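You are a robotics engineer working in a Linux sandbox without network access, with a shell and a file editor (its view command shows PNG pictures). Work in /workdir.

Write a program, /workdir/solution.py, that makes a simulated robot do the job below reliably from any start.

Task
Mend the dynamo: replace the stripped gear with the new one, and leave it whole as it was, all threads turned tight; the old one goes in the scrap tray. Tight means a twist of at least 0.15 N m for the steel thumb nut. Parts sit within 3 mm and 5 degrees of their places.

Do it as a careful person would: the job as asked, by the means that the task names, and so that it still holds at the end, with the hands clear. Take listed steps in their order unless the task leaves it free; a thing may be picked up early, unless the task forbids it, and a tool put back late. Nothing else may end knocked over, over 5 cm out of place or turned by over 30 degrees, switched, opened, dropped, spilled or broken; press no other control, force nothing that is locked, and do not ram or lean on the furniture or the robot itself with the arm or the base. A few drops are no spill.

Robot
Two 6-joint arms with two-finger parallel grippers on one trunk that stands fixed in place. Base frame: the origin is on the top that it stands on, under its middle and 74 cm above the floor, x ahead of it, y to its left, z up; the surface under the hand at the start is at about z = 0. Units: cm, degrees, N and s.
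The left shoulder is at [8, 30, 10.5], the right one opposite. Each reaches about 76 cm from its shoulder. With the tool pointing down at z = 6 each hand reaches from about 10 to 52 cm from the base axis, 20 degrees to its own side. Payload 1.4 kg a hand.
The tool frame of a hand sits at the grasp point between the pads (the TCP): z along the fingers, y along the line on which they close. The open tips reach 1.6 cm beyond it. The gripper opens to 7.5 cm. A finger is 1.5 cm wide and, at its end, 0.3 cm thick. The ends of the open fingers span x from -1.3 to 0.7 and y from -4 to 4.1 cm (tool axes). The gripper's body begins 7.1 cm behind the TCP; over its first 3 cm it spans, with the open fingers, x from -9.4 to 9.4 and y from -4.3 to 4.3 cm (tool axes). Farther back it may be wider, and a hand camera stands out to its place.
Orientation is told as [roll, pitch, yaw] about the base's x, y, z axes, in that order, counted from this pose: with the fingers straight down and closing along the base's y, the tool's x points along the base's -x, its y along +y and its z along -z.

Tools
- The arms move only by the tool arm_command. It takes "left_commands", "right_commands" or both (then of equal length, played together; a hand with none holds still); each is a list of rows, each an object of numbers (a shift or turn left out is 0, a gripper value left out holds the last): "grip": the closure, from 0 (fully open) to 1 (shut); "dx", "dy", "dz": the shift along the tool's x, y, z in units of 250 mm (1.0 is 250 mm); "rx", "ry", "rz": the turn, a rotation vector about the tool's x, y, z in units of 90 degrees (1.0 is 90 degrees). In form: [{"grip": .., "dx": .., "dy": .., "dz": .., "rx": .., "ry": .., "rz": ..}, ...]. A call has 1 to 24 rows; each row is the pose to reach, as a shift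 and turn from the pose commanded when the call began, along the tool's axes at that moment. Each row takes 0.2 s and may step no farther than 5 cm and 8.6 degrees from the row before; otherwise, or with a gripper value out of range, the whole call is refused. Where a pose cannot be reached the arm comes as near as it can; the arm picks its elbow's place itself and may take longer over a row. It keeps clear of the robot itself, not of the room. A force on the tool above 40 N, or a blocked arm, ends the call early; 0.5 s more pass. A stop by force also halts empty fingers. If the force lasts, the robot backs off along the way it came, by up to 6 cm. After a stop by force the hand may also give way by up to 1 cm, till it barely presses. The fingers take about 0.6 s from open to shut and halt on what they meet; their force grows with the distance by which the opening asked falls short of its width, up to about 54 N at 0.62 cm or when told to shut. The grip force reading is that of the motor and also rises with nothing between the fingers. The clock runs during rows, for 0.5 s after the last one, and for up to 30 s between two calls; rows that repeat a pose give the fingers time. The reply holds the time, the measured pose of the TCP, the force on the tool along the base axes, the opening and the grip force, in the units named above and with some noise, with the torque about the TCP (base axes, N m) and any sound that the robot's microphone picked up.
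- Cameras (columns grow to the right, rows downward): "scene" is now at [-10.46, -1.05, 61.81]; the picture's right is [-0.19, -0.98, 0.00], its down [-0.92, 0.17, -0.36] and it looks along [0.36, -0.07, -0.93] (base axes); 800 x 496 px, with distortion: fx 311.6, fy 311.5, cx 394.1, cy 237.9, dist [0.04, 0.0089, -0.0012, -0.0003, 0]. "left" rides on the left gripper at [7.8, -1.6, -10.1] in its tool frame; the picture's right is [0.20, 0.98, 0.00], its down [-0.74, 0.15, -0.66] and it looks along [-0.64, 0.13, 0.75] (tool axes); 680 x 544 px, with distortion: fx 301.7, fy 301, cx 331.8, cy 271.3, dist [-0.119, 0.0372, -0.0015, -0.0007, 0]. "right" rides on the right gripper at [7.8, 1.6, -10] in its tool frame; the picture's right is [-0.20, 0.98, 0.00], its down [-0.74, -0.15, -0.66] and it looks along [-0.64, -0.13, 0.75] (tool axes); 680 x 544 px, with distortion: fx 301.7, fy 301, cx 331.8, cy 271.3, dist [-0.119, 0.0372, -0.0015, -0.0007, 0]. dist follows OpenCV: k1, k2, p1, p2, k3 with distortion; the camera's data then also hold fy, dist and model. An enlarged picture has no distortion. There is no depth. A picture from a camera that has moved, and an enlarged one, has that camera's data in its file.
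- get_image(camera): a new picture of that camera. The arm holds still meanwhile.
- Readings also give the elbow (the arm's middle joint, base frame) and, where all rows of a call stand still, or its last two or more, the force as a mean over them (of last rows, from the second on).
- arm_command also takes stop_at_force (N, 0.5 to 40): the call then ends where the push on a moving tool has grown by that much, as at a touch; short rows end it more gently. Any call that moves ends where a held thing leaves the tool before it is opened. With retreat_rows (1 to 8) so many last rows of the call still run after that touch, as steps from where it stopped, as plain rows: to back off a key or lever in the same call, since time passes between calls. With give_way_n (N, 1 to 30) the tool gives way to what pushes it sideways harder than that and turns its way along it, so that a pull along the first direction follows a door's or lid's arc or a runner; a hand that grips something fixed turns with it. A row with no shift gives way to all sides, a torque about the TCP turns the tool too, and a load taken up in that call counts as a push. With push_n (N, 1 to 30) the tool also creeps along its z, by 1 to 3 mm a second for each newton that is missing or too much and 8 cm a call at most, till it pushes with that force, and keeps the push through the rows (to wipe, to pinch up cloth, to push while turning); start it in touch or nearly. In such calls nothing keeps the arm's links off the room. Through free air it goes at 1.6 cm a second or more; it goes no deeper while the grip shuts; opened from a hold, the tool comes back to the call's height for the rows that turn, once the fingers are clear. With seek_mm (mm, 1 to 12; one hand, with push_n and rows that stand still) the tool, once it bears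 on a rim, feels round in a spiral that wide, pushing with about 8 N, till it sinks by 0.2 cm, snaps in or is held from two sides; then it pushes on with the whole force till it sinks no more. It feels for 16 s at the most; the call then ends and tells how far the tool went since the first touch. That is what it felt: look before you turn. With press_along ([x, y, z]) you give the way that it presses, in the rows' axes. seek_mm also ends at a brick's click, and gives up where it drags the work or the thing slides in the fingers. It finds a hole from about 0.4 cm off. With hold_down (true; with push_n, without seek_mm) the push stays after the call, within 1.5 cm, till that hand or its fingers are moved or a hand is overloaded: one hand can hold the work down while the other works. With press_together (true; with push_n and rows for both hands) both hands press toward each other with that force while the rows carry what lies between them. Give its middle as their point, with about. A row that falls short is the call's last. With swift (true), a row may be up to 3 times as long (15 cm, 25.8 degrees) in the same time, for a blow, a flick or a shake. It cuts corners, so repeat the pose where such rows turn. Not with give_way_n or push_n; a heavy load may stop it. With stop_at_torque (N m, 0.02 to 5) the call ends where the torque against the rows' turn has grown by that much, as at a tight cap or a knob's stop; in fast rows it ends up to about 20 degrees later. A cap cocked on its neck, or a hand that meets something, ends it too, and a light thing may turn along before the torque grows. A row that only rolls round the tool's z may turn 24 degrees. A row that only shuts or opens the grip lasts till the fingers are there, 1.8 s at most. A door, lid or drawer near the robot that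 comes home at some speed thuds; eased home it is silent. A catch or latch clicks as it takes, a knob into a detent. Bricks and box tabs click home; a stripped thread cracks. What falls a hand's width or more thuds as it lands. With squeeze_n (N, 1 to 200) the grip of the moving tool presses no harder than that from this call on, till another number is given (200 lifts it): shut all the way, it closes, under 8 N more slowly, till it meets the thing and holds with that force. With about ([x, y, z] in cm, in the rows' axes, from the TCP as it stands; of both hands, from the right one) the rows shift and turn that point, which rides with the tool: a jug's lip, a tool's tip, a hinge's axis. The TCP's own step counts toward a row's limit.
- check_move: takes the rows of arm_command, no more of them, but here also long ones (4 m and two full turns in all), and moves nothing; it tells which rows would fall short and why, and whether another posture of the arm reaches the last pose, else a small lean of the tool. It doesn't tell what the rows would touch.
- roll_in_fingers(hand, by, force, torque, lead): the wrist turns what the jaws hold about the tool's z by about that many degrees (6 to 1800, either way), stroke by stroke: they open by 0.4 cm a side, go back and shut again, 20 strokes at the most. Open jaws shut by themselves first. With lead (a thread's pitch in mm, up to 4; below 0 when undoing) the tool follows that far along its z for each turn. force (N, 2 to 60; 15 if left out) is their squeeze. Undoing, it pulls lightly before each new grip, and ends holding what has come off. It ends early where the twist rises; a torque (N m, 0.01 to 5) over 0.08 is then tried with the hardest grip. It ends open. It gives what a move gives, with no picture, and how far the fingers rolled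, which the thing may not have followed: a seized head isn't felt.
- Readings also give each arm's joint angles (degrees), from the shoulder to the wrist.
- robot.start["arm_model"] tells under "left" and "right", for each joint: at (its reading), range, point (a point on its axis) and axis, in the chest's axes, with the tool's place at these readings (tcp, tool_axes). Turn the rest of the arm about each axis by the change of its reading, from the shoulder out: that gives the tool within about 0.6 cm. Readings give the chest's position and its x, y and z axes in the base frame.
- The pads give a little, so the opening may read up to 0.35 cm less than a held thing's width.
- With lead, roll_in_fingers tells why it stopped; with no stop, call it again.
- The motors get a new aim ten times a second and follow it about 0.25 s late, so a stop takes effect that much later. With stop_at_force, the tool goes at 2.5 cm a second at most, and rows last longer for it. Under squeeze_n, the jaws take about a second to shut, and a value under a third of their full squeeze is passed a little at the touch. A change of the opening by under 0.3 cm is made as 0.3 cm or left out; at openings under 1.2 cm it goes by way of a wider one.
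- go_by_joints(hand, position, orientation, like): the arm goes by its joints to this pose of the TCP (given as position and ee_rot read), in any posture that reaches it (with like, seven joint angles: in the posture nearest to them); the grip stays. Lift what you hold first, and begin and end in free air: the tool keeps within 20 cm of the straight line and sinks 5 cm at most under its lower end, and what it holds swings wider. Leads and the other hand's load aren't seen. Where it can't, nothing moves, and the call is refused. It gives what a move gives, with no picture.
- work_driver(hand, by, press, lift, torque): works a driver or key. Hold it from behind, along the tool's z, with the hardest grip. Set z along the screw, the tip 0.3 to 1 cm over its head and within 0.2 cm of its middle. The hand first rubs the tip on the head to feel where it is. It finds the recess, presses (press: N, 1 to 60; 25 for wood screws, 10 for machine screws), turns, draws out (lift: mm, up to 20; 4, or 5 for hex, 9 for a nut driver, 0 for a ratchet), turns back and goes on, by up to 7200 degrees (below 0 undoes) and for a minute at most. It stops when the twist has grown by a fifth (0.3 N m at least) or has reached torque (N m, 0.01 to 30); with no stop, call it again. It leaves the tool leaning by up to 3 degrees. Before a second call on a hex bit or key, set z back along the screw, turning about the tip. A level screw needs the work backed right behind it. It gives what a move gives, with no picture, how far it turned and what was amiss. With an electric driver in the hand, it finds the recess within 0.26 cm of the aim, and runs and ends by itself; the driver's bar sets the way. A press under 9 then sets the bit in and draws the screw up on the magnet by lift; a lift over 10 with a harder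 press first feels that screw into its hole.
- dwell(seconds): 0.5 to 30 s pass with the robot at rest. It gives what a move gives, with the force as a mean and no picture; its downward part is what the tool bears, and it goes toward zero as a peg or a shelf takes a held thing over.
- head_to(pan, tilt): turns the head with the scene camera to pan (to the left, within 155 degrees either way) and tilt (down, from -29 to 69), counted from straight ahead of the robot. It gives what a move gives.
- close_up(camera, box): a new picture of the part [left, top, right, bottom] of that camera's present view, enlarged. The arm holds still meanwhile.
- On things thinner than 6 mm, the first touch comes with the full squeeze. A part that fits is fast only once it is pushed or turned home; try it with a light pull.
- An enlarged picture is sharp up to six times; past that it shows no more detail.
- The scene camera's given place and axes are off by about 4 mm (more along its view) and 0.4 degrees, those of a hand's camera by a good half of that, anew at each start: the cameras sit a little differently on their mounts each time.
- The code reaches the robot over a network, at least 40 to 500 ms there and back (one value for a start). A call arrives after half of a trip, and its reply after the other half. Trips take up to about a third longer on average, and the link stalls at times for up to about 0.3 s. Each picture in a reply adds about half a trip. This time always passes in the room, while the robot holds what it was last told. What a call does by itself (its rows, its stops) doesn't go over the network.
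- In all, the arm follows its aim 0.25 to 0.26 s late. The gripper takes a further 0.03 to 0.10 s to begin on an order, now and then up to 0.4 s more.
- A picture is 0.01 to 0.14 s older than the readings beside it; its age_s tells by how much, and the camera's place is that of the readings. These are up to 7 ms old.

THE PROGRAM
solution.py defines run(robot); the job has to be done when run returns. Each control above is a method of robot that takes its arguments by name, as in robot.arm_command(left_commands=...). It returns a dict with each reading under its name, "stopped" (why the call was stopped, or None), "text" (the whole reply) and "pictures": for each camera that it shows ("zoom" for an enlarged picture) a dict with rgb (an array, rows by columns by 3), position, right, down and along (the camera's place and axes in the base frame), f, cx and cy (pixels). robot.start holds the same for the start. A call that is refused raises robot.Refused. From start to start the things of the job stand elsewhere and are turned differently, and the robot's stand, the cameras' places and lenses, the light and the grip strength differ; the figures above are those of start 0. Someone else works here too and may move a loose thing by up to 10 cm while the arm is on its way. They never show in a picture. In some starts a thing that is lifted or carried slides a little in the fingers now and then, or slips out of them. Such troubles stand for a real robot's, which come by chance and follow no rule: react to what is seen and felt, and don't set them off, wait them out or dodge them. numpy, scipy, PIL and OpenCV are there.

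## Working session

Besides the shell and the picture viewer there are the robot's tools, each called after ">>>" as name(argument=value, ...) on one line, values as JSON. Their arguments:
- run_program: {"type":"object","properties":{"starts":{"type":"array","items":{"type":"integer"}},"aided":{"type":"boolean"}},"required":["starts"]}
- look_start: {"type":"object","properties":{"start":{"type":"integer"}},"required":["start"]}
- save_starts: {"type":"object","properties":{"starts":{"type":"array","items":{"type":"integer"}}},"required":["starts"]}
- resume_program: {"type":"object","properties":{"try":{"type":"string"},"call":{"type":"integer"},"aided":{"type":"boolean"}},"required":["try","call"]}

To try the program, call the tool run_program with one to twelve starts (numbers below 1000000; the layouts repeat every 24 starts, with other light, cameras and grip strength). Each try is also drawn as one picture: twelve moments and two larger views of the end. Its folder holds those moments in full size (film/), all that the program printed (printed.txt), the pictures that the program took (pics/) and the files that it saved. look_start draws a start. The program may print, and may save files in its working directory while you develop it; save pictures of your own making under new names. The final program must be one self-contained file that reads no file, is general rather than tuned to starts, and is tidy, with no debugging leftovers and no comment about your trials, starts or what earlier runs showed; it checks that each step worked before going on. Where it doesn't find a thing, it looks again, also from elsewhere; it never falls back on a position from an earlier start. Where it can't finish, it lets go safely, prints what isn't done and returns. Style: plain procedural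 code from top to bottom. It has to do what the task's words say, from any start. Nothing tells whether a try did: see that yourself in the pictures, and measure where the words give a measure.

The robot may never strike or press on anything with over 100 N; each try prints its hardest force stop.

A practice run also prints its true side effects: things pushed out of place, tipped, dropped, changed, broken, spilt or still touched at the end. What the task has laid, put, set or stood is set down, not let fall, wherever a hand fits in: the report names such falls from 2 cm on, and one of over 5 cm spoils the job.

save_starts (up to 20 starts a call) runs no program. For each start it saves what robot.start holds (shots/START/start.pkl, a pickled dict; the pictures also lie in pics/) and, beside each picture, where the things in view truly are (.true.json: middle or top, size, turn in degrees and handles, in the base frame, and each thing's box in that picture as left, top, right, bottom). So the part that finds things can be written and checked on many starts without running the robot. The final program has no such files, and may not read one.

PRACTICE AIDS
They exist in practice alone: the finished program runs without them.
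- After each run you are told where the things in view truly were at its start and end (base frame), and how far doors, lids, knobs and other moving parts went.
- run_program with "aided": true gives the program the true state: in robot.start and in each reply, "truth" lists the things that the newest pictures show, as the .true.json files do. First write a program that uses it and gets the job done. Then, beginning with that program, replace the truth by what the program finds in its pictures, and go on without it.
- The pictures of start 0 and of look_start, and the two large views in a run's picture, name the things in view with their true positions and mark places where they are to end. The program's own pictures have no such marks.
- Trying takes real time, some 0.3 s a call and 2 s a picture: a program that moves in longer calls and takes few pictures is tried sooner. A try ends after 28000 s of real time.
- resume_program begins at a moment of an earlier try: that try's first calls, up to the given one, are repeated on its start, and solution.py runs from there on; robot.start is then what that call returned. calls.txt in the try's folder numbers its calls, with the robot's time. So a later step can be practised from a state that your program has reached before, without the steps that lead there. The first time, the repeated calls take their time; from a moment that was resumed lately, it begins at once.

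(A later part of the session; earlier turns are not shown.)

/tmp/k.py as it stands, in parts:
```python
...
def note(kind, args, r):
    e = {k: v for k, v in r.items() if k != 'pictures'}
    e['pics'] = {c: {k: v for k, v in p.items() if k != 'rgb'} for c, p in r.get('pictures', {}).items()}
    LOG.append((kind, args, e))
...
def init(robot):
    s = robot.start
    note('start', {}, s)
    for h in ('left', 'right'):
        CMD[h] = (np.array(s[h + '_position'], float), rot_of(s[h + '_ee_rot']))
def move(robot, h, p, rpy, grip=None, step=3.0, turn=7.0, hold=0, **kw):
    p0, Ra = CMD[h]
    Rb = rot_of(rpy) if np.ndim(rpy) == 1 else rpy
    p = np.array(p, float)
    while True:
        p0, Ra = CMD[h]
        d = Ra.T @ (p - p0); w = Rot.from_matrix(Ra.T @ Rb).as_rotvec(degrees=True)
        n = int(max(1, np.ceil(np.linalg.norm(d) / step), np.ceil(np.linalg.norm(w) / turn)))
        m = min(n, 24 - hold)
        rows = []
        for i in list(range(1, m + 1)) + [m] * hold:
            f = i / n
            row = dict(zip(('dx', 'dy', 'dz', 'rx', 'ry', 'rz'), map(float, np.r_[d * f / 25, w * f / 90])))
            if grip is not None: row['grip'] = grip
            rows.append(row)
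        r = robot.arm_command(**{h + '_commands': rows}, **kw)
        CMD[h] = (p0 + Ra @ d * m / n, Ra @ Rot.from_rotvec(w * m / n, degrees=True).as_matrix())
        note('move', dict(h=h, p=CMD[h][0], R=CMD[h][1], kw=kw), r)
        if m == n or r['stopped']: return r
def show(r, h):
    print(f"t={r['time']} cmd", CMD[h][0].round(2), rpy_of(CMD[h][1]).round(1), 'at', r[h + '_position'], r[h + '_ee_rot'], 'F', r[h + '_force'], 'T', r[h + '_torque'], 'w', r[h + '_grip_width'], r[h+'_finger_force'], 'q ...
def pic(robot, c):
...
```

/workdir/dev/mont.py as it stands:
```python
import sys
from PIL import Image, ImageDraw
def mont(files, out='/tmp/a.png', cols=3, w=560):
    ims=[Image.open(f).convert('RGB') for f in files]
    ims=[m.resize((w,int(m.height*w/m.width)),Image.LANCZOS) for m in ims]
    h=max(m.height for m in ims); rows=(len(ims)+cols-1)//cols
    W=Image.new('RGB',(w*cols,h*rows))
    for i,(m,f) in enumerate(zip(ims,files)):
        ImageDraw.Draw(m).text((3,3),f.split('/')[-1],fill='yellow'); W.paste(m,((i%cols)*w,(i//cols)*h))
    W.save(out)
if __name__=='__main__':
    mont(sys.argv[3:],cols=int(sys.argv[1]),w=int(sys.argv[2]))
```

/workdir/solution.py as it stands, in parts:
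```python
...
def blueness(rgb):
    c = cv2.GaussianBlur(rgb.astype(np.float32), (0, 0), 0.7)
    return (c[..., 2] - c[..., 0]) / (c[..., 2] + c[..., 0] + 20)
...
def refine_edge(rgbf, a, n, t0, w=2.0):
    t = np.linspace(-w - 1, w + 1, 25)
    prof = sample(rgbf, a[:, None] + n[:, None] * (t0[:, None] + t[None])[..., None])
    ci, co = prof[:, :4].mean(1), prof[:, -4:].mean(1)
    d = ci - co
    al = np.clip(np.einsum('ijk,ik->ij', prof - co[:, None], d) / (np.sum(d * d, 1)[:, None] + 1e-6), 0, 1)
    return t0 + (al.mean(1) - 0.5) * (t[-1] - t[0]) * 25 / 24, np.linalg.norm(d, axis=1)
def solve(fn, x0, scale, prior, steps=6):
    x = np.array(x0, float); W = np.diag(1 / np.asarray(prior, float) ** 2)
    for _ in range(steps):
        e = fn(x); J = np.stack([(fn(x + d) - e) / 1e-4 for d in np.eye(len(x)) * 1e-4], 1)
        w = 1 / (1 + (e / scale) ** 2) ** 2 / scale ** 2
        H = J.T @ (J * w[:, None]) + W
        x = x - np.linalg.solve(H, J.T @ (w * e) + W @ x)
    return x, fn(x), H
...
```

```bash
cd /workdir/dev; cat > p1_geom.py <<'EOF'
import cv2
import numpy as np
from scipy.ndimage import map_coordinates
from scipy.spatial.transform import Rotation

inv = np.linalg.inv
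SIDE = {'left': 1.0, 'right': -1.0}
DOWN = np.diag([-1.0, 1.0, -1.0, 1.0])
JOINT_LIMITS = np.array([[-148, 148], [-88, 118], [2, 175], [-88, 88], [2, 178], [-118, 118]], float)


# ---------------------------------------------------------------- geometry

def pose(x=0.0, y=0.0, z=0.0, rx=0.0, ry=0.0, rz=0.0):
    """A 4 x 4 pose from a shift and a rotation vector in degrees."""
    T = np.eye(4)
    T[:3, :3] = cv2.Rodrigues(np.radians([rx, ry, rz]))[0]
    T[:3, 3] = x, y, z
    return T


def numbers(T):
    """The inverse of pose()."""
    return np.r_[T[:3, 3], Rotation.from_matrix(T[:3, :3]).as_rotvec(degrees=True)]


def carry(T, points):
    return np.asarray(points, float) @ T[:3, :3].T + T[:3, 3]


def unit(v):
    return v / np.maximum(np.linalg.norm(v, axis=-1, keepdims=True), 1e-9)


def wrap(angle, period=360.0):
    return (angle + period / 2) % period - period / 2


def heading(T):
    return np.degrees(np.arctan2(-T[0, 1], T[1, 1]))


def upright(x, y, z, yaw):
    """The pose of a hand that points straight down."""
    return pose(x, y, z, rz=yaw) @ DOWN


def jacobian(function, x, step=1e-3):
    at = function(x)
    return at, np.stack([(function(x + d) - at) / step for d in np.eye(len(x)) * step], 1)


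def forward(hand, q):
    s = SIDE[hand]
    return (pose(6, 30 * s, 10.5, rz=-s * q[0]) @ pose(2, ry=q[1]) @ pose(z=26.4, ry=q[2] - 90)
            @ pose(24.5, 0, 6, ry=q[3] - 90) @ pose(z=-7.4, rx=s * (q[4] - 90)) @ pose(rz=s * q[5])
            @ pose(-4.44, 0, -16.6) @ DOWN)


def backward(hand, T):
    """The joint angles that give a pose with the hand pointing roughly down."""
    s = SIDE[hand]
    U = T @ DOWN
    wrist = carry(U, [4.44, 0, 16.6]) - [6, 30 * s, 10.5]
    swing = np.degrees(np.arctan2(wrist[1], wrist[0]))
    pitch, lean, roll = Rotation.from_matrix((pose(rz=-swing) @ U)[:3, :3]).as_euler('YXZ', degrees=True)
    r = np.hypot(wrist[0], wrist[1]) - 2 + 7.4 * np.sin(np.radians(pitch))
    z = wrist[2] + 7.4 * np.cos(np.radians(pitch))
    upper, fore, span = 26.4, np.hypot(24.5, 6), np.hypot(r, z)
    at_shoulder = np.degrees(np.arccos(np.clip((upper ** 2 + span ** 2 - fore ** 2) / (2 * upper * span), -1, 1)))
    at_elbow = np.degrees(np.arccos(np.clip((upper ** 2 + fore ** 2 - span ** 2) / (2 * upper * fore), -1, 1)))
    shoulder = np.degrees(np.arctan2(r, z)) - at_shoulder
    elbow = 180 - at_elbow + np.degrees(np.arctan2(6, 24.5))
    return np.array([-s * swing, shoulder, elbow, pitch + 180 - shoulder - elbow, 90 + s * lean, s * roll])


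def joint_margin(q):
    return min((q - JOINT_LIMITS[:, 0]).min(), (JOINT_LIMITS[:, 1] - q).min())


# ---------------------------------------------------------------- pictures

def camera_pose(pic):
    u, _, vt = np.linalg.svd(np.array([pic['right'], pic['down'], pic['along']], float).T)
    T = pose(*pic['position'])
    T[:3, :3] = u @ vt
    return T


def project(pic, points):
    depth = np.maximum(points[..., 2], 0.5)
    x, y = points[..., 0] / depth, points[..., 1] / depth
    if pic.get('dist') is not None:
        k1, k2, p1, p2, k3 = pic['dist']
        r2 = np.minimum(x * x + y * y, 3.0)
        k = 1 + r2 * (k1 + r2 * (k2 + r2 * k3))
        x, y = (x * k + 2 * p1 * x * y + p2 * (r2 + 2 * x * x),
                y * k + p1 * (r2 + 2 * y * y) + 2 * p2 * x * y)
    return np.stack([pic['f'] * x + pic['cx'], pic.get('fy', pic['f']) * y + pic['cy']], -1)


def rays(pic, pixels):
    pixels = np.asarray(pixels, float)
    focal = np.array([pic['f'], pic.get('fy', pic['f'])])
    ray = np.concatenate([(pixels - [pic['cx'], pic['cy']]) / focal, np.ones(pixels.shape[:-1] + (1,))], -1)
    for _ in range(12):
        ray[..., :2] += (pixels - project(pic, ray)) / focal
    return ray


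def on_plane(pic, camera, pixels, z):
    """Where the rays of these pixels meet the level z."""
    ray = rays(pic, pixels) @ camera[:3, :3].T
    return camera[:3, 3] + ray * (z - camera[2, 3]) / ray[..., 2:]


def sample(image, pixels):
    if image.ndim == 3:
        return np.stack([sample(image[..., c], pixels) for c in range(image.shape[2])], -1)
    return map_coordinates(image, [pixels[..., 1], pixels[..., 0]], order=1, mode='nearest')


def within(pic, pixels, margin=6):
    rows, columns = pic['rgb'].shape[:2]
    return ((pixels > margin) & (pixels < [columns - margin, rows - margin])).all(-1)


def prepared(pic):
    """The picture with its colour as floats and with maps of its brightness and blueness."""
    colour = np.asarray(pic['rgb'], np.float32)
    soft = cv2.GaussianBlur(colour, (0, 0), 0.7)
    blue = (soft[..., 2] - soft[..., 0]) / (soft[..., 2] + soft[..., 0] + 20)
    return dict(pic, colour=colour, soft=soft, blue=blue, dark=-np.log(soft.mean(2) + 10))


def edge_normals(pic, T, points, outward, along):
    """The pixels of outline points and the outward normals there."""
    at = project(pic, carry(T, points))
    tangent = unit(project(pic, carry(T, points + 0.02 * along)) - at)
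    normal = np.stack([tangent[:, 1], -tangent[:, 0]], -1)
    sign = np.sign(np.sum(normal * (project(pic, carry(T, points + 0.02 * outward)) - at), -1))
    return at, normal * sign[:, None]


def find_steps(feature, at, normal, reach, inside=-np.inf, outside=np.inf):
    """Along each normal, the place and the size of the largest fall of a feature map."""
    k = 6
    t = np.arange(-reach - k / 2, reach + k / 2 + 0.01, 0.5)
    sums = np.cumsum(np.pad(sample(feature, at[:, None] + normal[:, None] * t[:, None]), ((0, 0), (1, 0))), 1)
    i = np.arange(k, len(t) - k)
    before, after = (sums[:, i] - sums[:, i - k]) / k, (sums[:, i + k + 1] - sums[:, i + 1]) / k
    fall = (before - after) * (before > np.reshape(inside, (-1, 1))) * (after < np.reshape(outside, (-1, 1)))
    best = (fall * (1 - 0.3 * np.abs(t[i]) / reach)).argmax(1)
    return t[i][best], fall[np.arange(len(at)), best]


def sharpen_steps(pic, at, normal, offset):
    """The same places to a fraction of a pixel, from the colours on both sides."""
    t = np.linspace(-3, 3, 25)
    profile = sample(pic['colour'], at[:, None] + normal[:, None] * (offset[:, None] + t)[..., None])
    inner, outer = profile[:, :4].mean(1), profile[:, -4:].mean(1)
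    change = inner - outer
    share = np.einsum('ijk,ik->ij', profile - outer[:, None], change) / (np.sum(change ** 2, 1)[:, None] + 1e-6)
    return offset + (np.clip(share, 0, 1).mean(1) - 0.5) * 6.25


def robust_fit(misfit, x, scale, prior, steps=5):
    """Least squares that disregards outliers; prior is the inverse covariance of x about zero."""
    for _ in range(steps):
        error, J = jacobian(misfit, x)
        weight = 1 / (1 + (error / scale) ** 2) ** 2 / scale ** 2
        information = J.T @ (J * weight[:, None]) + prior
        x = x - np.linalg.solve(information, J.T @ (weight * error) + prior @ x)
    return x, misfit(x), information


def box_outline(low, high, radius, eye, gap=0.35):
    """Points, outward normals and directions along the outline of a box with rounded edges."""
    low, high = np.array(low, float) + radius, np.array(high, float) - radius
    found = []
    for a in range(3):
        b, c = (a + 1) % 3, (a + 2) % 3
        for sb, sc in ((-1, -1), (-1, 1), (1, -1), (1, 1)):
            corner = np.zeros(3)
            corner[b], corner[c] = (high if sb > 0 else low)[b], (high if sc > 0 else low)[c]
            sight = (eye - corner) * (np.arange(3) != a)
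            sine = radius / np.linalg.norm(sight)
            for s in (-1, 1):
                normal = s * np.cross(unit(sight), np.eye(3)[a]) * np.sqrt(1 - sine ** 2) + unit(sight) * sine
                if normal[b] * sb > 0 and normal[c] * sc > 0:
                    for t in np.linspace(low[a] + 0.1, high[a] - 0.1, max(2, int((high[a] - low[a]) / gap))):
                        found.append([corner + radius * normal + t * np.eye(3)[a], normal, np.eye(3)[a]])
    return np.array(found).transpose(1, 0, 2)
EOF
cat > p2_arm.py <<'EOF'


# ---------------------------------------------------------------- what is known of the robot and the room

# The ends of straight stretches of the left hand's open fingers' outline, in the tool frame.
FINGER_EDGES = np.array([
    [0.580, -4.483, -1.268, 0.578, -4.071, 1.006], [0.582, -5.705, -4.180, 0.594, -4.752, -1.917],
    [-0.997, -3.682, 0.841, -2.777, -3.774, -0.808], [0.656, 4.077, 1.073, 0.664, 4.482, -1.248],
    [0.677, 4.728, -1.885, 0.684, 5.684, -4.192], [-2.644, 3.830, -0.893, -0.967, 3.761, 0.926],
    [-0.334, 3.755, 1.435, 0.452, 3.791, 1.523]]).reshape(-1, 2, 3)
TIP = 1.55
CASE_LOW, CASE_HIGH = (-12.25, -5.5, 0.0), (12.25, 5.5, 3.8)

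# The state of the filter: for each arm six lasting joint errors, six passing ones (play) and a
# height error; then the dynamo's x, y and heading.
ARM_SLOT = {'left': 0, 'right': 13}
LASTING = np.array([0.7, 0.7, 1.0, 2.0, 2.0, 3.5])
PASSING = np.array([0.16, 0.07, 0.07, 0.12, 0.12, 0.15])
S = {}


class Trouble(Exception):
    """A step that did not work and could not be made good."""


def begin(robot):
    spread = np.r_[LASTING, PASSING, 0.4]
    S.update(robot=robot, read=robot.start, state=np.zeros(29), cover=np.diag(np.r_[spread, spread, 0.5, 0.5, 1.0] ** 2),
             given_mount={}, mount={}, held={'left': None, 'right': None})
    for hand in SIDE:
        S['given_mount'][hand] = inv(read_pose(hand)) @ camera_pose(robot.start['pictures'][hand])
        S['mount'][hand] = S['given_mount'][hand]


def read_pose(hand):
    T = pose(*S['read'][hand + '_position'])
    T[:3, :3] = Rotation.from_euler('xyz', S['read'][hand + '_ee_rot'], degrees=True).as_matrix()
    return T @ DOWN


def opening(hand):
    return S['read'][hand + '_grip_width']


def true_pose(hand, read=None, state=None):
    """Where the hand truly is when it reads this pose."""
    e = (S['state'] if state is None else state)[ARM_SLOT[hand]:][:13]
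    q = backward(hand, read_pose(hand) if read is None else read)
    return pose(z=e[12]) @ forward(hand, q + e[:6] + e[6:12])


def joints_for(hand, T):
    """The joint readings at which the hand truly has this pose."""
    e = S['state'][ARM_SLOT[hand]:][:13]
    return backward(hand, pose(z=-e[12]) @ T) - e[:6] - e[6:12]


def dynamo(state=None):
    x, y, yaw = (S['state'] if state is None else state)[26:]
    return pose(x, y, rz=yaw)


def loosen_dynamo(shift, turn):
    S['cover'][26:, 26:] += np.diag([shift, shift, turn]) ** 2


def note_motion(hand, before):
    """Let the filter forget the joints' play, by as much as the arm has moved."""
    moved = np.abs(backward(hand, read_pose(hand)) - backward(hand, before)).max()
    keep = np.exp(-0.1 - moved / 10)
    slot = np.arange(6) + ARM_SLOT[hand] + 6
    scale = np.ones(29)
    scale[slot] = keep
    S['state'] *= scale
    S['cover'] *= np.outer(scale, scale)
    S['cover'][slot, slot] += PASSING ** 2 * (1 - keep ** 2)
    S['cover'][slot - 6, slot - 6] += 0.0002 * moved


# ---------------------------------------------------------------- moving

def act(hand, control, **arguments):
    before = read_pose(hand)
    S['read'] = getattr(S['robot'], control)(**arguments)
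    note_motion(hand, before)
    return S['read']


def send(hand, steps, grip=None, **options):
    """Play poses that are given in the frame of the tool as it is now."""
    rows = []
    for step in steps:
        values = numbers(step) / [25, 25, 25, 90, 90, 90]
        rows.append(dict(zip(('dx', 'dy', 'dz', 'rx', 'ry', 'rz'), map(float, values))))
        if grip is not None:
            rows[-1]['grip'] = float(grip)
    return act(hand, 'arm_command', **{hand + '_commands': rows}, **options)


def move(hand, goal, pace=2.5, rest=0, **options):
    """Go straight to a true pose; return why the move was stopped, if it was."""
    while True:
        here, origin = true_pose(hand), inv(read_pose(hand))
        shift = goal[:3, 3] - here[:3, 3]
        turn = joints_for(hand, goal)[5] * SIDE[hand] - joints_for(hand, goal)[0] * SIDE[hand]
        turn -= joints_for(hand, here)[5] * SIDE[hand] - joints_for(hand, here)[0] * SIDE[hand]
        lean = numbers(inv(here) @ pose(rz=-turn) @ goal)[3:]
        count = int(max(1, np.ceil(np.linalg.norm(shift) / pace), np.ceil((abs(turn) + np.linalg.norm(lean)) / 7.5)))
        steps = []
        for f in np.arange(1, min(count, 24 - rest) + 1) / count:
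            T = pose(rz=turn * f) @ here @ pose(0, 0, 0, *lean * f)
            T[:3, 3] = here[:3, 3] + shift * f
            q = np.clip(joints_for(hand, T), JOINT_LIMITS[:, 0] + 0.5, JOINT_LIMITS[:, 1] - 0.5)
            steps.append(origin @ forward(hand, q))
        reply = send(hand, steps + steps[-1:] * rest, **options)
        if reply['stopped'] or len(steps) == count:
            return reply['stopped']


def set_opening(hand, width):
    send(hand, [np.eye(4)], grip=1 - width / 7.5, squeeze_n=200)


def shut(hand, force):
    send(hand, [np.eye(4)] * 3, grip=1, squeeze_n=force)
    return opening(hand)


# ---------------------------------------------------------------- looking

def picture(camera):
    return prepared(S['robot'].get_image(camera=camera)['pictures'][camera])


def enlarged(camera, pic, middle, width):
    rows, columns = pic['rgb'].shape[:2]
    size = np.array([width, width * rows / columns])
    corner = np.clip(middle - size / 2, 0, [columns, rows] - size)
    box = [int(round(v)) for v in np.r_[corner, corner + size]]
    return prepared(S['robot'].close_up(camera=camera, box=box)['pictures']['zoom'])


def hand_camera(hand, pic, state=None):
    """The true pose of the camera that took this picture."""
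    return true_pose(hand, camera_pose(pic) @ inv(S['given_mount'][hand]), state) @ S['mount'][hand]


def fit_mount(hand, pic):
    """Find where the camera sits on the hand from the outline of the open fingers."""
    edges = FINGER_EDGES * [1, SIDE[hand], 1]
    t = np.linspace(0, 1, 20)[:, None]
    points = (edges[:, :1] * (1 - t) + edges[:, 1:] * t).reshape(-1, 3)
    along = np.repeat(unit(edges[:, 1] - edges[:, 0]), 20, 0)

    def pixels(x, points):
        return project(pic, carry(inv(pose(*x) @ S['given_mount'][hand]), points))

    x = np.zeros(3)
    for reach in (20, 10, 5, 2, 2):
        at = pixels(x, points)
        normal = SIDE[hand] * unit(pixels(x, points + 0.02 * along) - at)[:, ::-1] * [1, -1]
        offset, fall = find_steps(pic['dark'], at, normal, reach, inside=-4.6)
        seen = at + normal * (sharpen_steps(pic, at, normal, offset) if reach < 5 else offset)[:, None]
        x, error, _ = robust_fit(lambda x: np.sum((pixels(x, points) - seen) * normal, 1)[fall > 0.25],
                                 x, max(reach / 3, 0.5), np.eye(3) / 0.5 ** 2)
    S['mount'][hand] = pose(*x) @ S['given_mount'][hand]
    return np.sum(np.abs(error) < 0.7) > 100


def fit_case(pic, guess, prior, reaches):
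    """Fit the case's outline, starting from a guess of its pose in the camera's frame."""
    x = np.zeros(6)
    for reach in reaches:
        T = pose(*x) @ guess
        points, outward, along = box_outline(CASE_LOW, CASE_HIGH, 0.25, inv(T)[:3, 3])
        at, normal = edge_normals(pic, T, points, outward, along)
        top = (points[:, 2] > 3) & (along[:, 2] == 0)
        offset, fall = find_steps(pic['blue'], at, normal, reach, np.where(top, 0.12, -0.15), np.where(top, 0.05, -0.12))
        seen = at + normal * (sharpen_steps(pic, at, normal, offset) if reach < 5 else offset)[:, None]
        use = within(pic, seen) & (fall > np.where(top, 0.2, 0.1)) & (carry(T, points)[:, 2] > 2)
        weight = np.where(top, 1, 0.2)
        x, error, information = robust_fit(
            lambda x: (weight * np.sum((project(pic, carry(pose(*x) @ guess, points)) - seen) * normal, 1))[use],
            x, reach / 3 if reach > 3 else 0.4, prior)
    return x, information, int(np.sum((np.abs(error) < 0.6) & top[use]))


def sight_case(hand, pic):
    """Correct the filter by the case's outline in a hand's picture; tell whether that was found."""
    def case_in_camera(state):
        return inv(hand_camera(hand, pic, state)) @ dynamo(state)

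    guess = case_in_camera(S['state'])
    J = jacobian(lambda state: numbers(case_in_camera(state) @ inv(guess)), S['state'])[1]
    spread = J @ S['cover'] @ J.T + np.eye(6) * 1e-6
    blur = 300 * np.radians(np.sqrt(np.trace(spread[3:, 3:]))) + 15 * np.sqrt(np.trace(spread[:3, :3]))
    x, information, count = fit_case(pic, guess, inv(spread), [r for r in (40, 25, 15, 8) if r < 5 * blur] + [4, 3, 3])
    surprise = np.sqrt(x @ inv(spread) @ x)
    trace('case', hand, count, 'surprise', round(surprise, 1), x.round(2))
    if count < 45:
        return False
    gain = S['cover'] @ J.T @ inv(spread)
    S['state'] = S['state'] + gain @ x
    S['cover'] = S['cover'] - gain @ (spread - inv(information)) @ gain.T
    return True


def look(hand):
    pic = picture(hand)
    sight_case(hand, pic)
    return pic


def settle(hand, aim, near=0.04, tries=5):
    """Bring the hand to the pose aim(), given in the dynamo's frame, by looking and correcting."""
    for attempt in range(tries):
        pic = look(hand)
        goal = dynamo() @ aim
        error = numbers(inv(true_pose(hand)) @ goal)
        trace('  settle', error.round(2))
        if np.hypot(*error[:2]) < near and abs(error[2]) < 2 * near and np.linalg.norm(error[3:]) < 0.7 or attempt == tries - 1:
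            return pic
        move(hand, goal, rest=1)
EOF
cat > dev.py <<'EOF'


import pickle, copy, time as _time, os
np.set_printoptions(linewidth=200, suppress=True, precision=3)
LOG = []
def trace(*a): print(f"[{len(LOG)} {S['read']['time']:.0f}s]", *a)
def checkpoint(name):
    pickle.dump(({k: v for k, v in S.items() if k != 'robot'}, len(LOG) + S.get('base', 0)), open(f'ck_{name}.pkl', 'wb'))
    print('CHECKPOINT', name, 'call', len(LOG) + S.get('base', 0))
def restore(robot, path):
    d, n = pickle.load(open(path, 'rb')); S.update(d); S['robot'] = robot; S['base'] = n
def show(h, tag=''):
    r = S['read']; extra = [l for l in r['text'].split('\n') if not l.startswith(('right_', 'left_', 'chest', 'head', 'time', 'left joints', 'right joints'))]
    T = inv(dynamo()) @ true_pose(h)
    trace(tag, 'at', T[:3, 3].round(2), numbers(T @ DOWN)[3:].round(1), 'F', r[h + '_force'], 'T', r[h + '_torque'], 'w', r[h + '_grip_width'], r[h + '_finger_force'], r['stopped'], extra)
def truth(name, r=None):
    return [(t.get('centre'), t.get('yaw'), t.get('tilt'), t.get('foot_top_z')) for t in (r or LOG[-1][2]).get('truth', []) if t['name'] == name]
class Spy:
    def __init__(self, robot): self._r = robot; self.start = robot.start; self.Refused = robot.Refused
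    def __getattr__(self, name):
        f = getattr(self._r, name)
        def call(**kw):
            r = f(**kw)
            e = {k: v for k, v in r.items() if k != 'pictures'}
            e['pics'] = {c: {k: v for k, v in p.items() if k != 'rgb'} for c, p in r.get('pictures', {}).items()}
            e['S'] = copy.deepcopy({k: v for k, v in S.items() if k not in ('robot',)}) if e['pics'] else None
            if e['S']: e['S']['read'] = {k: v for k, v in e['S']['read'].items() if k != 'pictures'}
            LOG.append((name, kw, e))
            return r
        return call
def dev_run(robot, body):
    try: body(Spy(robot))
    finally:
        s = {k: v for k, v in robot.start.items() if k != 'pictures'}
        s['pics'] = {c: {k: v for k, v in p.items() if k != 'rgb'} for c, p in robot.start.get('pictures', {}).items()}; s['S'] = None
        pickle.dump([('start', {}, s)] + LOG, open('log.pkl', 'wb'))
EOF
cat > e5.py <<'EOF'
def zoom_tool(h,pic,P=(0,0,1),w=130):
    return enlarged(h,pic,project(pic,carry(inv(S['mount'][h]),P)),w)
def body(robot):
    begin(robot)
    d=[t for t in robot.start['truth'] if t['name']=='dynamo case'][0]
    S['state'][26:]=d['centre'][0],d['centre'][1],d['yaw']
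    h='left'
    move(h,upright(22,31,14,0)); print(fit_mount(h,picture(h)))
    move(h,upright(19,20,14,-50))
    for u,y in ((-7,0),(0,20),(-3.5,0)):
        move(h,dynamo()@upright(u,0,13,y)); look(h)
    print(S['state'].round(2))
    set_opening(h,6)
    aim=upright(-3.5,0,11,0); move(h,dynamo()@aim); pic=settle(h,aim)
    aim=upright(-3.5,0,7.3+TIP,0); move(h,dynamo()@aim); pic=settle(h,aim); show(h); zoom_tool(h,pic,w=160)
    checkpoint('knob')
    shut(h,40); show(h,'shut'); pic=look(h); show(h); zoom_tool(h,pic,w=160)
    for i in range(8):
        send(h,[pose(z=-0.15),pose(z=-0.3),pose(z=-0.3),pose(z=-0.3)]); look(h); show(h,'pull'); print(truth('hand knob'),truth('dynamo case'),truth('large gear'))
    pic=look(h); zoom_tool(h,pic,w=160)
    checkpoint('pulled')
def run(robot): dev_run(robot,body)
EOF
cat > mk.sh <<'EOF'
#!/bin/bash
cd /workdir/dev; cat p[0-9]_*.py dev.py "$@" > ../solution.py; python3 -c "import ast;ast.parse(open('../solution.py').read())"
EOF
chmod +x mk.sh; ./mk.sh e5.py; cat p1_geom.py > /tmp/k.py; cat >> /tmp/k.py <<'EOF'
rng=np.random.default_rng(0)
for h in SIDE:
    for i in range(4):
        q=np.array([50,10,95,75,90,0])+rng.normal(size=6)*[30,15,15,10,15,50]
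        print(np.abs(backward(h,forward(h,q))-q).max(), end=' ')
print(forward('left',[56.8, -11.8, 113.0, 78.9, 90.0, -20.0])[:3,3], heading(forward('left',[56.8, -11.8, 113.0, 78.9, 90.0, -20.0])))
print(forward('right',[69.2, 21.1, 78.2, 80.4, 90.0, -33.6])[:3,3], heading(forward('right',[69.2, 21.1, 78.2, 80.4, 90.0, -33.6])))
EOF
python3 /tmp/k.py
```

```text
2.842170943040401e-14 2.1316282072803006e-14 1.4210854715202004e-14 2.842170943040401e-14 1.5987211554602254e-14 1.4210854715202004e-14 1.4210854715202004e-14 2.842170943040401e-14 [16.90012876 16.11617984 13.47640687] -76.79997195310168
[20.04352134  0.05062413 13.0727795 ] 102.7996379844943
```

>>> run_program(starts=[0], aided=true)

```text
start 0: the program ran to its end; ended at 51 s after 46 calls; force stops 0; side effects: dynamo wheel is still touched; picture: runs/007_start0/film.png
truly, at the start (base frame, cm): dynamo case middle [19.1, 4.2, 3.6], turned -77.0 degrees; large gear middle [18.4, 7.7, 5.7], turned -77.0 degrees; new gear middle [21.0, 31.0, 1.3], turned 90.0 degrees; cover bar middle [19.1, 4.2, 6.2], turned -77.0 degrees; steel thumb nut middle [16.9, 14.0, 7.2], turned -77.0 degrees; steel thumb nut middle [21.3, -5.5, 7.2], turned -77.0 degrees; hand knob middle [18.4, 7.7, 7.8], turned -77.0 degrees; stripped gear middle [19.6, 2.8, 4.9], turned -68.0 degrees; scrap tray inside top [21.4, -21.1, 0.4], turned -90.0 degrees; spares tray middle [21.0, 31.0, 0.6], turned -90.0 degrees; scrap tray middle [21.4, -21.1, 1.2], turned -90.0 degrees; dynamo leaflet middle [39.5, 0.1, 13.3], turned -91.0 degrees; tape measure middle [65.0, -43.0, 3.3], turned -70.0 degrees; offcut bin middle [62.0, -58.0, 6.3], turned -90.0 degrees; orange t-shirt middle [28.9, 64.7, 3.1],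 its own corners (two of the hem, then the upper outer ends) [[32.1, 65.8, 0.9], [29.5, 66.5, 0.1], [23.1, 73.3, 0.1], [31.6, 54.7, 0.2]], the middle of its top edge [24.5, 63.0, 0.2], 21% lying open; magnifying glass middle [63.0, 66.0, 0.9], turned -65.0 degrees
truly, at the end (base frame, cm): dynamo case middle [19.1, 4.2, 3.6], turned -77.0 degrees; large gear middle [18.4, 7.7, 5.7], turned -78.0 degrees; new gear middle [21.0, 31.0, 1.3], turned 90.0 degrees; cover bar middle [19.1, 4.2, 6.2], turned -77.0 degrees; steel thumb nut middle [16.9, 14.0, 7.2], turned -77.0 degrees; steel thumb nut middle [21.3, -5.5, 7.2], turned -77.0 degrees; hand knob middle [18.5, 7.7, 10.1], turned -78.0 degrees; stripped gear middle [19.6, 2.8, 4.9], turned -68.0 degrees; scrap tray inside top [21.4, -21.1, 0.4], turned -90.0 degrees; dynamo leaflet middle [39.5, 0.1, 13.3], turned -91.0 degrees; scrap tray middle [21.4, -21.1, 1.2], turned -90.0 degrees; spares tray middle [21.0, 31.0, 0.6], turned -90.0 degrees; tape measure middle [65.0, -43.0, 3.3], turned -70.0 degrees; offcut bin middle [62.0, -58.0, 6.3], turned -90.0 degrees
45 31.6 None []
[([18.4, 7.7, 7.9], -78.0, 1, [6.7, 9.0])] [([19.1, 4.2, 3.6], -77.0, 0, [0.0, 7.1])] [([18.4, 7.7, 5.8], -78.0, 1, [4.1, 7.6])]
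[32 35s] case left 111 surprise 1.0 [-0.02  0.01 -0.01 -0.03 -0.04  0.04]
[32 35s] pull at [-3.49 -0.04  9.24] [-0.3  0.4  0.3] F [-0.2, -1.6, -1.7] T [-0.03, -0.04, -0.03] w 4.45 32.6 None ['heard: pop']
[([18.4, 7.7, 8.2], -78.0, 1, [7.1, 9.4])] [([19.1, 4.2, 3.6], -77.0, 0, [0.0, 7.1])] [([18.4, 7.7, 5.7], -78.0, 0, [4.0, 7.5])]
[34 37s] case left 113 surprise 1.1 [ 0.01 -0.01  0.01  0.03  0.04 -0.04]
[34 37s] pull at [-3.47 -0.02  9.62] [-0.3  0.2  0.3] F [-0.1, 1.6, -1.3] T [-0.04, -0.03, 0.0] w 4.45 32.2 None []
[([18.4, 7.7, 8.6], -78.0, 1, [7.4, 9.7])] [([19.1, 4.2, 3.6], -77.0, 0, [0.0, 7.1])] [([18.4, 7.7, 5.7], -78.0, 0, [4.0, 7.5])]
[36 40s] case left 115 surprise 0.9 [ 0.02  0.   -0.01 -0.01  0.03  0.02]
[36 40s] pull at [-3.5  -0.02  9.92] [-0.3  0.3  0.4] F [0.3, -0.8, -0.9] T [-0.04, -0.01, 0.02] w 4.45 32.7 None []
[([18.4, 7.7, 8.9], -78.0, 1, [7.8, 10.1])] [([19.1, 4.2, 3.6], -77.0, 0, [0.0, 7.1])] [([18.4, 7.7, 5.7], -78.0, 0, [4.0, 7.5])]
[38 42s] case left 117 surprise 1.0 [ 0.    0.   -0.02 -0.    0.02 -0.02]
[38 42s] pull at [-3.55 -0.02 10.17] [-0.3  0.3  0.4] F [-0.5, -1.0, -1.4] T [0.0, -0.03, 0.03] w 4.45 32.0 None []
[([18.4, 7.8, 9.1], -78.0, 1, [8.0, 10.3])] [([19.1, 4.2, 3.6], -77.0, 0, [0.0, 7.1])] [([18.4, 7.7, 5.7], -78.0, 0, [4.0, 7.5])]
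[40 44s] case left 119 surprise 0.8 [-0.01 -0.    0.01  0.01 -0.03 -0.01]
[40 44s] pull at [-3.49  0.05 10.5 ] [-0.3  0.2  0.3] F [-1.3, 1.4, -0.8] T [-0.02, -0.01, -0.01] w 4.45 31.9 None []
[([18.5, 7.7, 9.5], -78.0, 1, [8.4, 10.7])] [([19.1, 4.2, 3.6], -77.0, 0, [0.0, 7.1])] [([18.4, 7.7, 5.7], -78.0, 0, [4.0, 7.5])]
[42 46s] case left 120 surprise 1.2 [ 0.03 -0.01 -0.01  0.03  0.04 -0.  ]
[42 46s] pull at [-3.47  0.01 10.82] [-0.3  0.3  0.4] F [0.6, -1.3, -1.7] T [0.02, 0.0, -0.01] w 4.45 31.9 None []
[([18.5, 7.7, 9.8], -78.0, 1, [8.7, 10.9])] [([19.1, 4.2, 3.6], -77.0, 0, [0.0, 7.1])] [([18.4, 7.7, 5.7], -78.0, 0, [4.0, 7.5])]
[44 49s] case left 123 surprise 0.3 [-0.    0.    0.01 -0.02  0.    0.01]
[44 49s] pull at [-3.49  0.03 11.13] [-0.3  0.2  0.4] F [-0.6, -0.5, -1.3] T [0.0, -0.01, 0.0] w 4.45 32.5 None []
[([18.5, 7.7, 10.1], -78.0, 1, [8.9, 11.2])] [([19.1, 4.2, 3.6], -77.0, 0, [0.0, 7.1])] [([18.4, 7.7, 5.7], -78.0, 0, [4.0, 7.5])]
[45 49s] case left 123 surprise 0.2 [-0.   -0.    0.    0.    0.01  0.  ]
CHECKPOINT pulled call 46
```

```bash
cd /workdir/dev; head -32 ../runs/007_start0/printed.txt | cut -c1-220; rm -f /tmp/a.png; python3 mont.py 3 560 ../runs/007_start0/pics/*_zoom.png
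```

```text
True
[5 7s] case left 117 surprise 1.4 [ 0.52  0.02  0.49 -0.85 -3.53  2.17]
[7 10s] case left 134 surprise 1.4 [ 0.01 -0.06 -0.02 -0.11 -0.19  0.1 ]
[9 12s] case left 163 surprise 0.9 [ 0.03 -0.01 -0.02 -0.08 -0.09 -0.  ]
[ -0.23  -0.15   0.11   0.98   1.35   3.64   0.     0.03  -0.     0.     0.02   0.04   0.1    0.     0.     0.     0.     0.     0.     0.     0.     0.     0.     0.     0.     0.    18.95   4.27
 -77.2 ]
[12 15s] case left 132 surprise 1.2 [ 0.01 -0.03 -0.02 -0.04 -0.05  0.09]
[12 15s]   settle [-0.02  0.05 -0.02  0.07  0.27 -0.  ]
[14 17s] case left 131 surprise 1.6 [ 0.03 -0.01  0.01  0.01  0.09 -0.06]
[14 17s]   settle [ 0.    0.01 -0.    0.06  0.18  0.08]
[16 18s] case left 121 surprise 0.9 [-0.03  0.01 -0.01  0.01 -0.11  0.03]
[16 18s]   settle [ 0.03 -0.02  0.05  0.25 -0.11  0.08]
[18 20s] case left 120 surprise 2.0 [ 0.04 -0.01  0.03 -0.04  0.07 -0.08]
[18 20s]   settle [ 0.07  0.01  0.05 -0.17 -0.28 -0.03]
[20 22s] case left 119 surprise 1.2 [ 0.03  0.01 -0.01  0.02  0.06 -0.07]
[20 22s]   settle [-0.04  0.01 -0.07 -0.    0.25 -0.52]
[22 24s] case left 119 surprise 0.7 [ 0.01 -0.01  0.    0.02  0.01 -0.01]
[22 24s]   settle [ 0.01  0.04  0.03  0.01  0.38 -0.22]
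[24 26s] case left 118 surprise 1.5 [ 0.03 -0.01 -0.03  0.04  0.09 -0.08]
[24 26s]   settle [ 0.07 -0.02 -0.02 -0.14 -0.39  0.27]
[24 26s]  at [-3.43  0.03  8.83] [-0.1  0.4  0.3] F [-1.1, 2.5, -1.3] T [0.01, 0.0, 0.0] w 6.0 0.0 None []
CHECKPOINT knob call 25
[26 30s] shut at [-3.46 -0.05  8.8 ] [-0.2  0.3  0.3] F [-0.6, 0.3, -0.6] T [-0.02, -0.02, -0.03] w 4.45 31.8 None []
[27 30s] case left 108 surprise 1.3 [-0.01  0.01  0.02 -0.07 -0.02  0.02]
[27 30s]  at [-3.5  -0.04  8.8 ] [-0.3  0.4  0.3] F [-0.6, 0.3, -0.6] T [-0.02, -0.02, -0.03] w 4.45 31.8 None []
[30 32s] case left 109 surprise 2.2 [ 0.03 -0.   -0.04  0.03  0.06 -0.04]
[30 32s] pull at [-3.48 -0.04  8.91] [-0.3  0.3  0.3] F [0.2, -0.5, -1.0] T [-0.01, 0.0, 0.02] w 4.45 31.6 None []
[([18.4, 7.7, 7.9], -78.0, 1, [6.7, 9.0])] [([19.1, 4.2, 3.6], -77.0, 0, [0.0, 7.1])] [([18.4, 7.7, 5.8], -78.0, 1, [4.1, 7.6])]
[32 35s] case left 111 surprise 1.0 [-0.02  0.01 -0.01 -0.03 -0.04  0.04]
[32 35s] pull at [-3.49 -0.04  9.24] [-0.3  0.4  0.3] F [-0.2, -1.6, -1.7] T [-0.03, -0.04, -0.03] w 4.45 32.6 None ['heard: pop']
[([18.4, 7.7, 8.2], -78.0, 1, [7.1, 9.4])] [([19.1, 4.2, 3.6], -77.0, 0, [0.0, 7.1])] [([18.4, 7.7, 5.7], -78.0, 0, [4.0, 7.5])]
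[34 37s] case left 113 surprise 1.1 [ 0.01 -0.01  0.01  0.03  0.04 -0.04]
```

View /tmp/a.png

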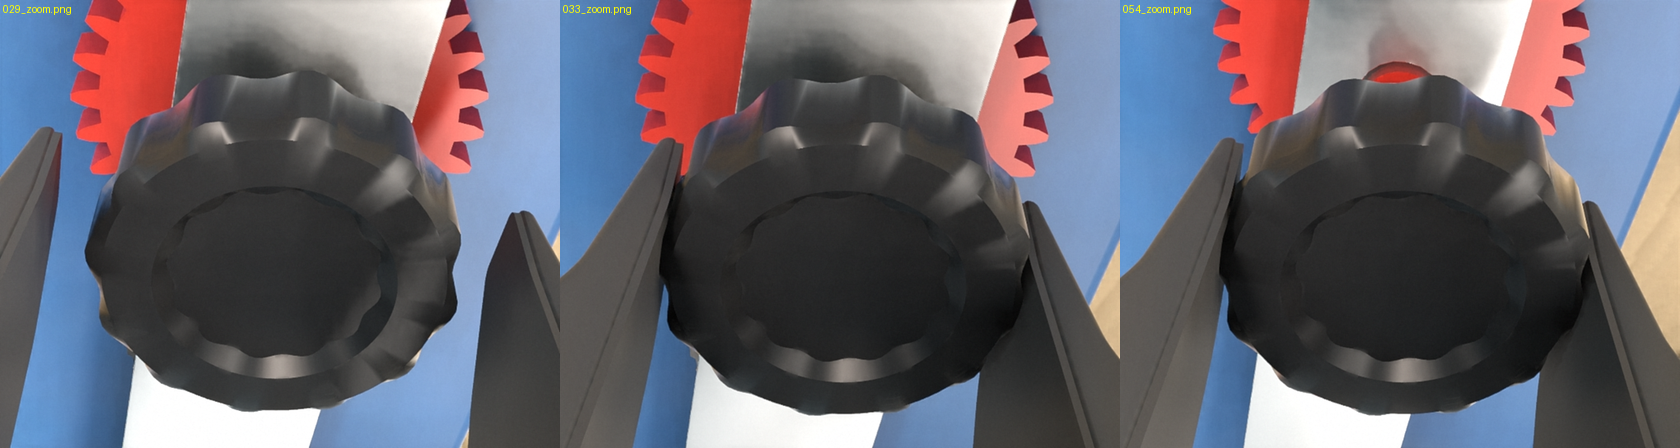

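```bash
cd /workdir/dev; sed -i "s/^    trace('case', hand.*$/    if surprise > 3.5 or count < 60: trace('case', hand, count, 'surprise', round(surprise, 1), x.round(2))/" p2_arm.py; cat >> dev.py <<'EOF'
def zoom_tool(h,pic,P=(0,0,1),w=130):
    return enlarged(h,pic,project(pic,carry(inv(S['mount'][h]),P)),w)
EOF
cat > e6.py <<'EOF'
def body(robot):
    restore(robot,'/workdir/runs/007_start0/ck_pulled.pkl')
    h='left'
    move(h,dynamo()@upright(-3.5,0,12.5,0)); pic=look(h); zoom_tool(h,pic,(0,0,3.5),160)
    move(h,upright(20,30,12.5,-20)); move(h,upright(20,46,4,20)); picture(h)
    move(h,upright(20,46,1.6,20),stop_at_force=6,pace=0.5); show(h,'down'); pic=picture(h); print(truth('hand knob')); zoom_tool(h,pic,w=160)
    set_opening(h,6); move(h,upright(20,46,8,20)); pic=picture(h); print(truth('hand knob'))
    move(h,upright(20,30,13,-20))
    set_opening(h,4)
    aim=upright(-10,0,11,20); move(h,dynamo()@aim); pic=settle(h,aim,tries=2); zoom_tool(h,pic,(0,0,3))
    aim=upright(-10,0,6.85+TIP,20); move(h,dynamo()@aim); pic=settle(h,aim,tries=3); show(h); zoom_tool(h,pic,w=113)
    checkpoint('nut')
    shut(h,30); show(h,'shut'); pic=look(h); show(h); zoom_tool(h,pic,w=113)
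    for i in range(4):
        r=act(h,'roll_in_fingers',hand=h,by=-540,force=30,lead=-1.0); show(h,'roll'); pic=look(h); show(h); print(truth('steel thumb nut'),truth('dynamo case'))
        zoom_tool(h,pic,w=113)
        if 'come off' in r['text'] or 'came off' in r['text']: break
    checkpoint('undone')
def run(robot): dev_run(robot,body)
EOF
./mk.sh e6.py
```

```text
(no output)
```

>>> resume_program(try="runs/007_start0", call=46, aided=true)

```text
start 0: the program crashed; ended at 85 s after 29 calls; force stops 0; side effects: dynamo nut0 is still touched; picture: runs/008_start0/film.png
truly, at the start (base frame, cm): dynamo case middle [19.1, 4.2, 3.6], turned -77.0 degrees; large gear middle [18.4, 7.7, 5.7], turned -77.0 degrees; new gear middle [21.0, 31.0, 1.3], turned 90.0 degrees; cover bar middle [19.1, 4.2, 6.2], turned -77.0 degrees; steel thumb nut middle [16.9, 14.0, 7.2], turned -77.0 degrees; steel thumb nut middle [21.3, -5.5, 7.2], turned -77.0 degrees; hand knob middle [18.4, 7.7, 7.8], turned -77.0 degrees; stripped gear middle [19.6, 2.8, 4.9], turned -68.0 degrees; scrap tray inside top [21.4, -21.1, 0.4], turned -90.0 degrees; spares tray middle [21.0, 31.0, 0.6], turned -90.0 degrees; scrap tray middle [21.4, -21.1, 1.2], turned -90.0 degrees; dynamo leaflet middle [39.5, 0.1, 13.3], turned -91.0 degrees; tape measure middle [65.0, -43.0, 3.3], turned -70.0 degrees; offcut bin middle [62.0, -58.0, 6.3], turned -90.0 degrees; orange t-shirt middle [28.9, 64.7, 3.1], its own corners (two of the hem, then the upper outer ends) [[32.1, 65.8, 0.9], [29.5, 66.5, 0.1], [23.1, 73.3, 0.1], [31.6, 54.7, 0.2]], the middle of its top edge [24.5, 63.0, 0.2], 21% lying open; magnifying glass middle [63.0, 66.0, 0.9], turned -65.0 degrees
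truly, at the end (base frame, cm): dynamo case middle [19.1, 4.2, 3.6], turned -77.0 degrees; large gear middle [18.4, 7.7, 5.7], turned -78.0 degrees; new gear middle [21.0, 31.0, 1.3], turned 90.0 degrees; cover bar middle [19.1, 4.2, 6.2], turned -77.0 degrees; steel thumb nut middle [16.9, 14.0, 7.2], turned -77.0 degrees; steel thumb nut middle [21.3, -5.5, 7.2], turned -77.0 degrees; hand knob middle [20.6, 45.9, 1.1], turned 19.0 degrees; stripped gear middle [19.6, 2.8, 4.9], turned -68.0 degrees; scrap tray inside top [21.4, -21.1, 0.4], turned -90.0 degrees; spares tray middle [21.0, 31.0, 0.6], turned -90.0 degrees; scrap tray middle [21.4, -21.1, 1.2], turned -90.0 degrees; dynamo leaflet middle [39.5, 0.1, 13.3], turned -91.0 degrees; tape measure middle [65.0, -43.0, 3.3], turned -70.0 degrees; offcut bin middle [62.0, -58.0, 6.3], turned -90.0 degrees
[7 61s] down at [-40.38  10.26   2.23] [-0.   0.1 97.1] F [-0.8, -0.4, 1.0] T [-0.02, 0.01, -0.03] w 4.45 32.4 stopped in row 6 (left hand): the force on the tool changed by as much as was asked; the commanded pose now lies on the row's line, as far along as the tool got ["stopped in row 6 (left hand): the force on the tool changed by as much as was asked; the commanded pose now lies on the row's line, as far along as the tool got"]
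[([20.6, 45.9, 1.1], 19.0, 0, [0.0, 2.3])]
[([20.6, 45.9, 1.1], 19.0, 0, [0.0, 2.3])]
[16 72s]   settle [-0.26 -0.1   0.02  0.08  0.08 -0.07]
[18 74s]   settle [ 0.02 -0.03  0.03  0.14  0.02  0.05]
[21 76s]   settle [ 0.11  0.01  0.04 -0.16 -0.18 -0.15]
[23 78s]   settle [ 0.04  0.    0.01 -0.11 -0.28 -0.16]
[25 80s]   settle [-0.05  0.03  0.01 -0.17  0.2   0.26]
[25 80s]  at [-10.03  -0.05   8.41] [-0.1 -0.2 20.3] F [-0.1, -1.5, -0.1] T [0.01, 0.0, 0.03] w 4.03 0.1 None []
CHECKPOINT nut call 72
[27 84s] shut at [-10.03  -0.07   8.4 ] [-0.1 -0.1 20.3] F [-2.1, 1.0, -0.5] T [0.05, -0.15, 0.0] w 2.43 26.1 None []
[28 84s]  at [-10.03  -0.09   8.4 ] [-0.1 -0.1 20.3] F [-2.1, 1.0, -0.5] T [0.05, -0.15, 0.0] w 2.43 26.1 None []
Traceback (most recent call last):
  File "solution.py", line 473, in run
    def run(robot): dev_run(robot,body)
                    ~~~~~~~^^^^^^^^^^^^
  File "solution.py", line 448, in dev_run
    try: body(Spy(robot))
         ~~~~^^^^^^^^^^^^
  File "solution.py", line 469, in body
    r=act(h,'roll_in_fingers',hand=h,by=-540,force=30,lead=-1.0); show(h,'roll'); pic=look(h); show(h); print(truth('steel thumb nut'),truth('dynamo case'))
TypeError: act() got multiple values for argument 'hand'
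```

```bash
cd /workdir/dev; sed -i 's/^def act(hand, control, \*\*arguments):/def act(hand, control, \/, **arguments):/' p2_arm.py; cat ../runs/008_start0/calls.txt | sed -n '1,2p;44,48p;70,76p'; cat > e6.py <<'EOF'
def body(robot):
    restore(robot,'/workdir/runs/008_start0/ck_nut.pkl')
    h='left'
    shut(h,30); show(h,'shut'); pic=look(h); show(h); zoom_tool(h,pic,w=113)
    for i in range(4):
        r=act(h,'roll_in_fingers',hand=h,by=-540,force=30,lead=-1.0); show(h,'roll'); pic=look(h); show(h); print(truth('steel thumb nut'),truth('dynamo case'))
        zoom_tool(h,pic,w=113)
        if opening(h)<2.6: break
    checkpoint('undone')
def run(robot): dev_run(robot,body)
EOF
./mk.sh e6.py
```

```text
1 2.4 s arm_command
2 2.8 s get_image
44 49.3 s get_image
45 49.9 s get_image
46 50.5 s close_up
47 51.8 s arm_command
48 52.2 s get_image
70 80.4 s arm_command
71 80.8 s get_image
72 81.5 s close_up
73 84.0 s arm_command
74 84.4 s get_image
75 85.0 s close_up
```

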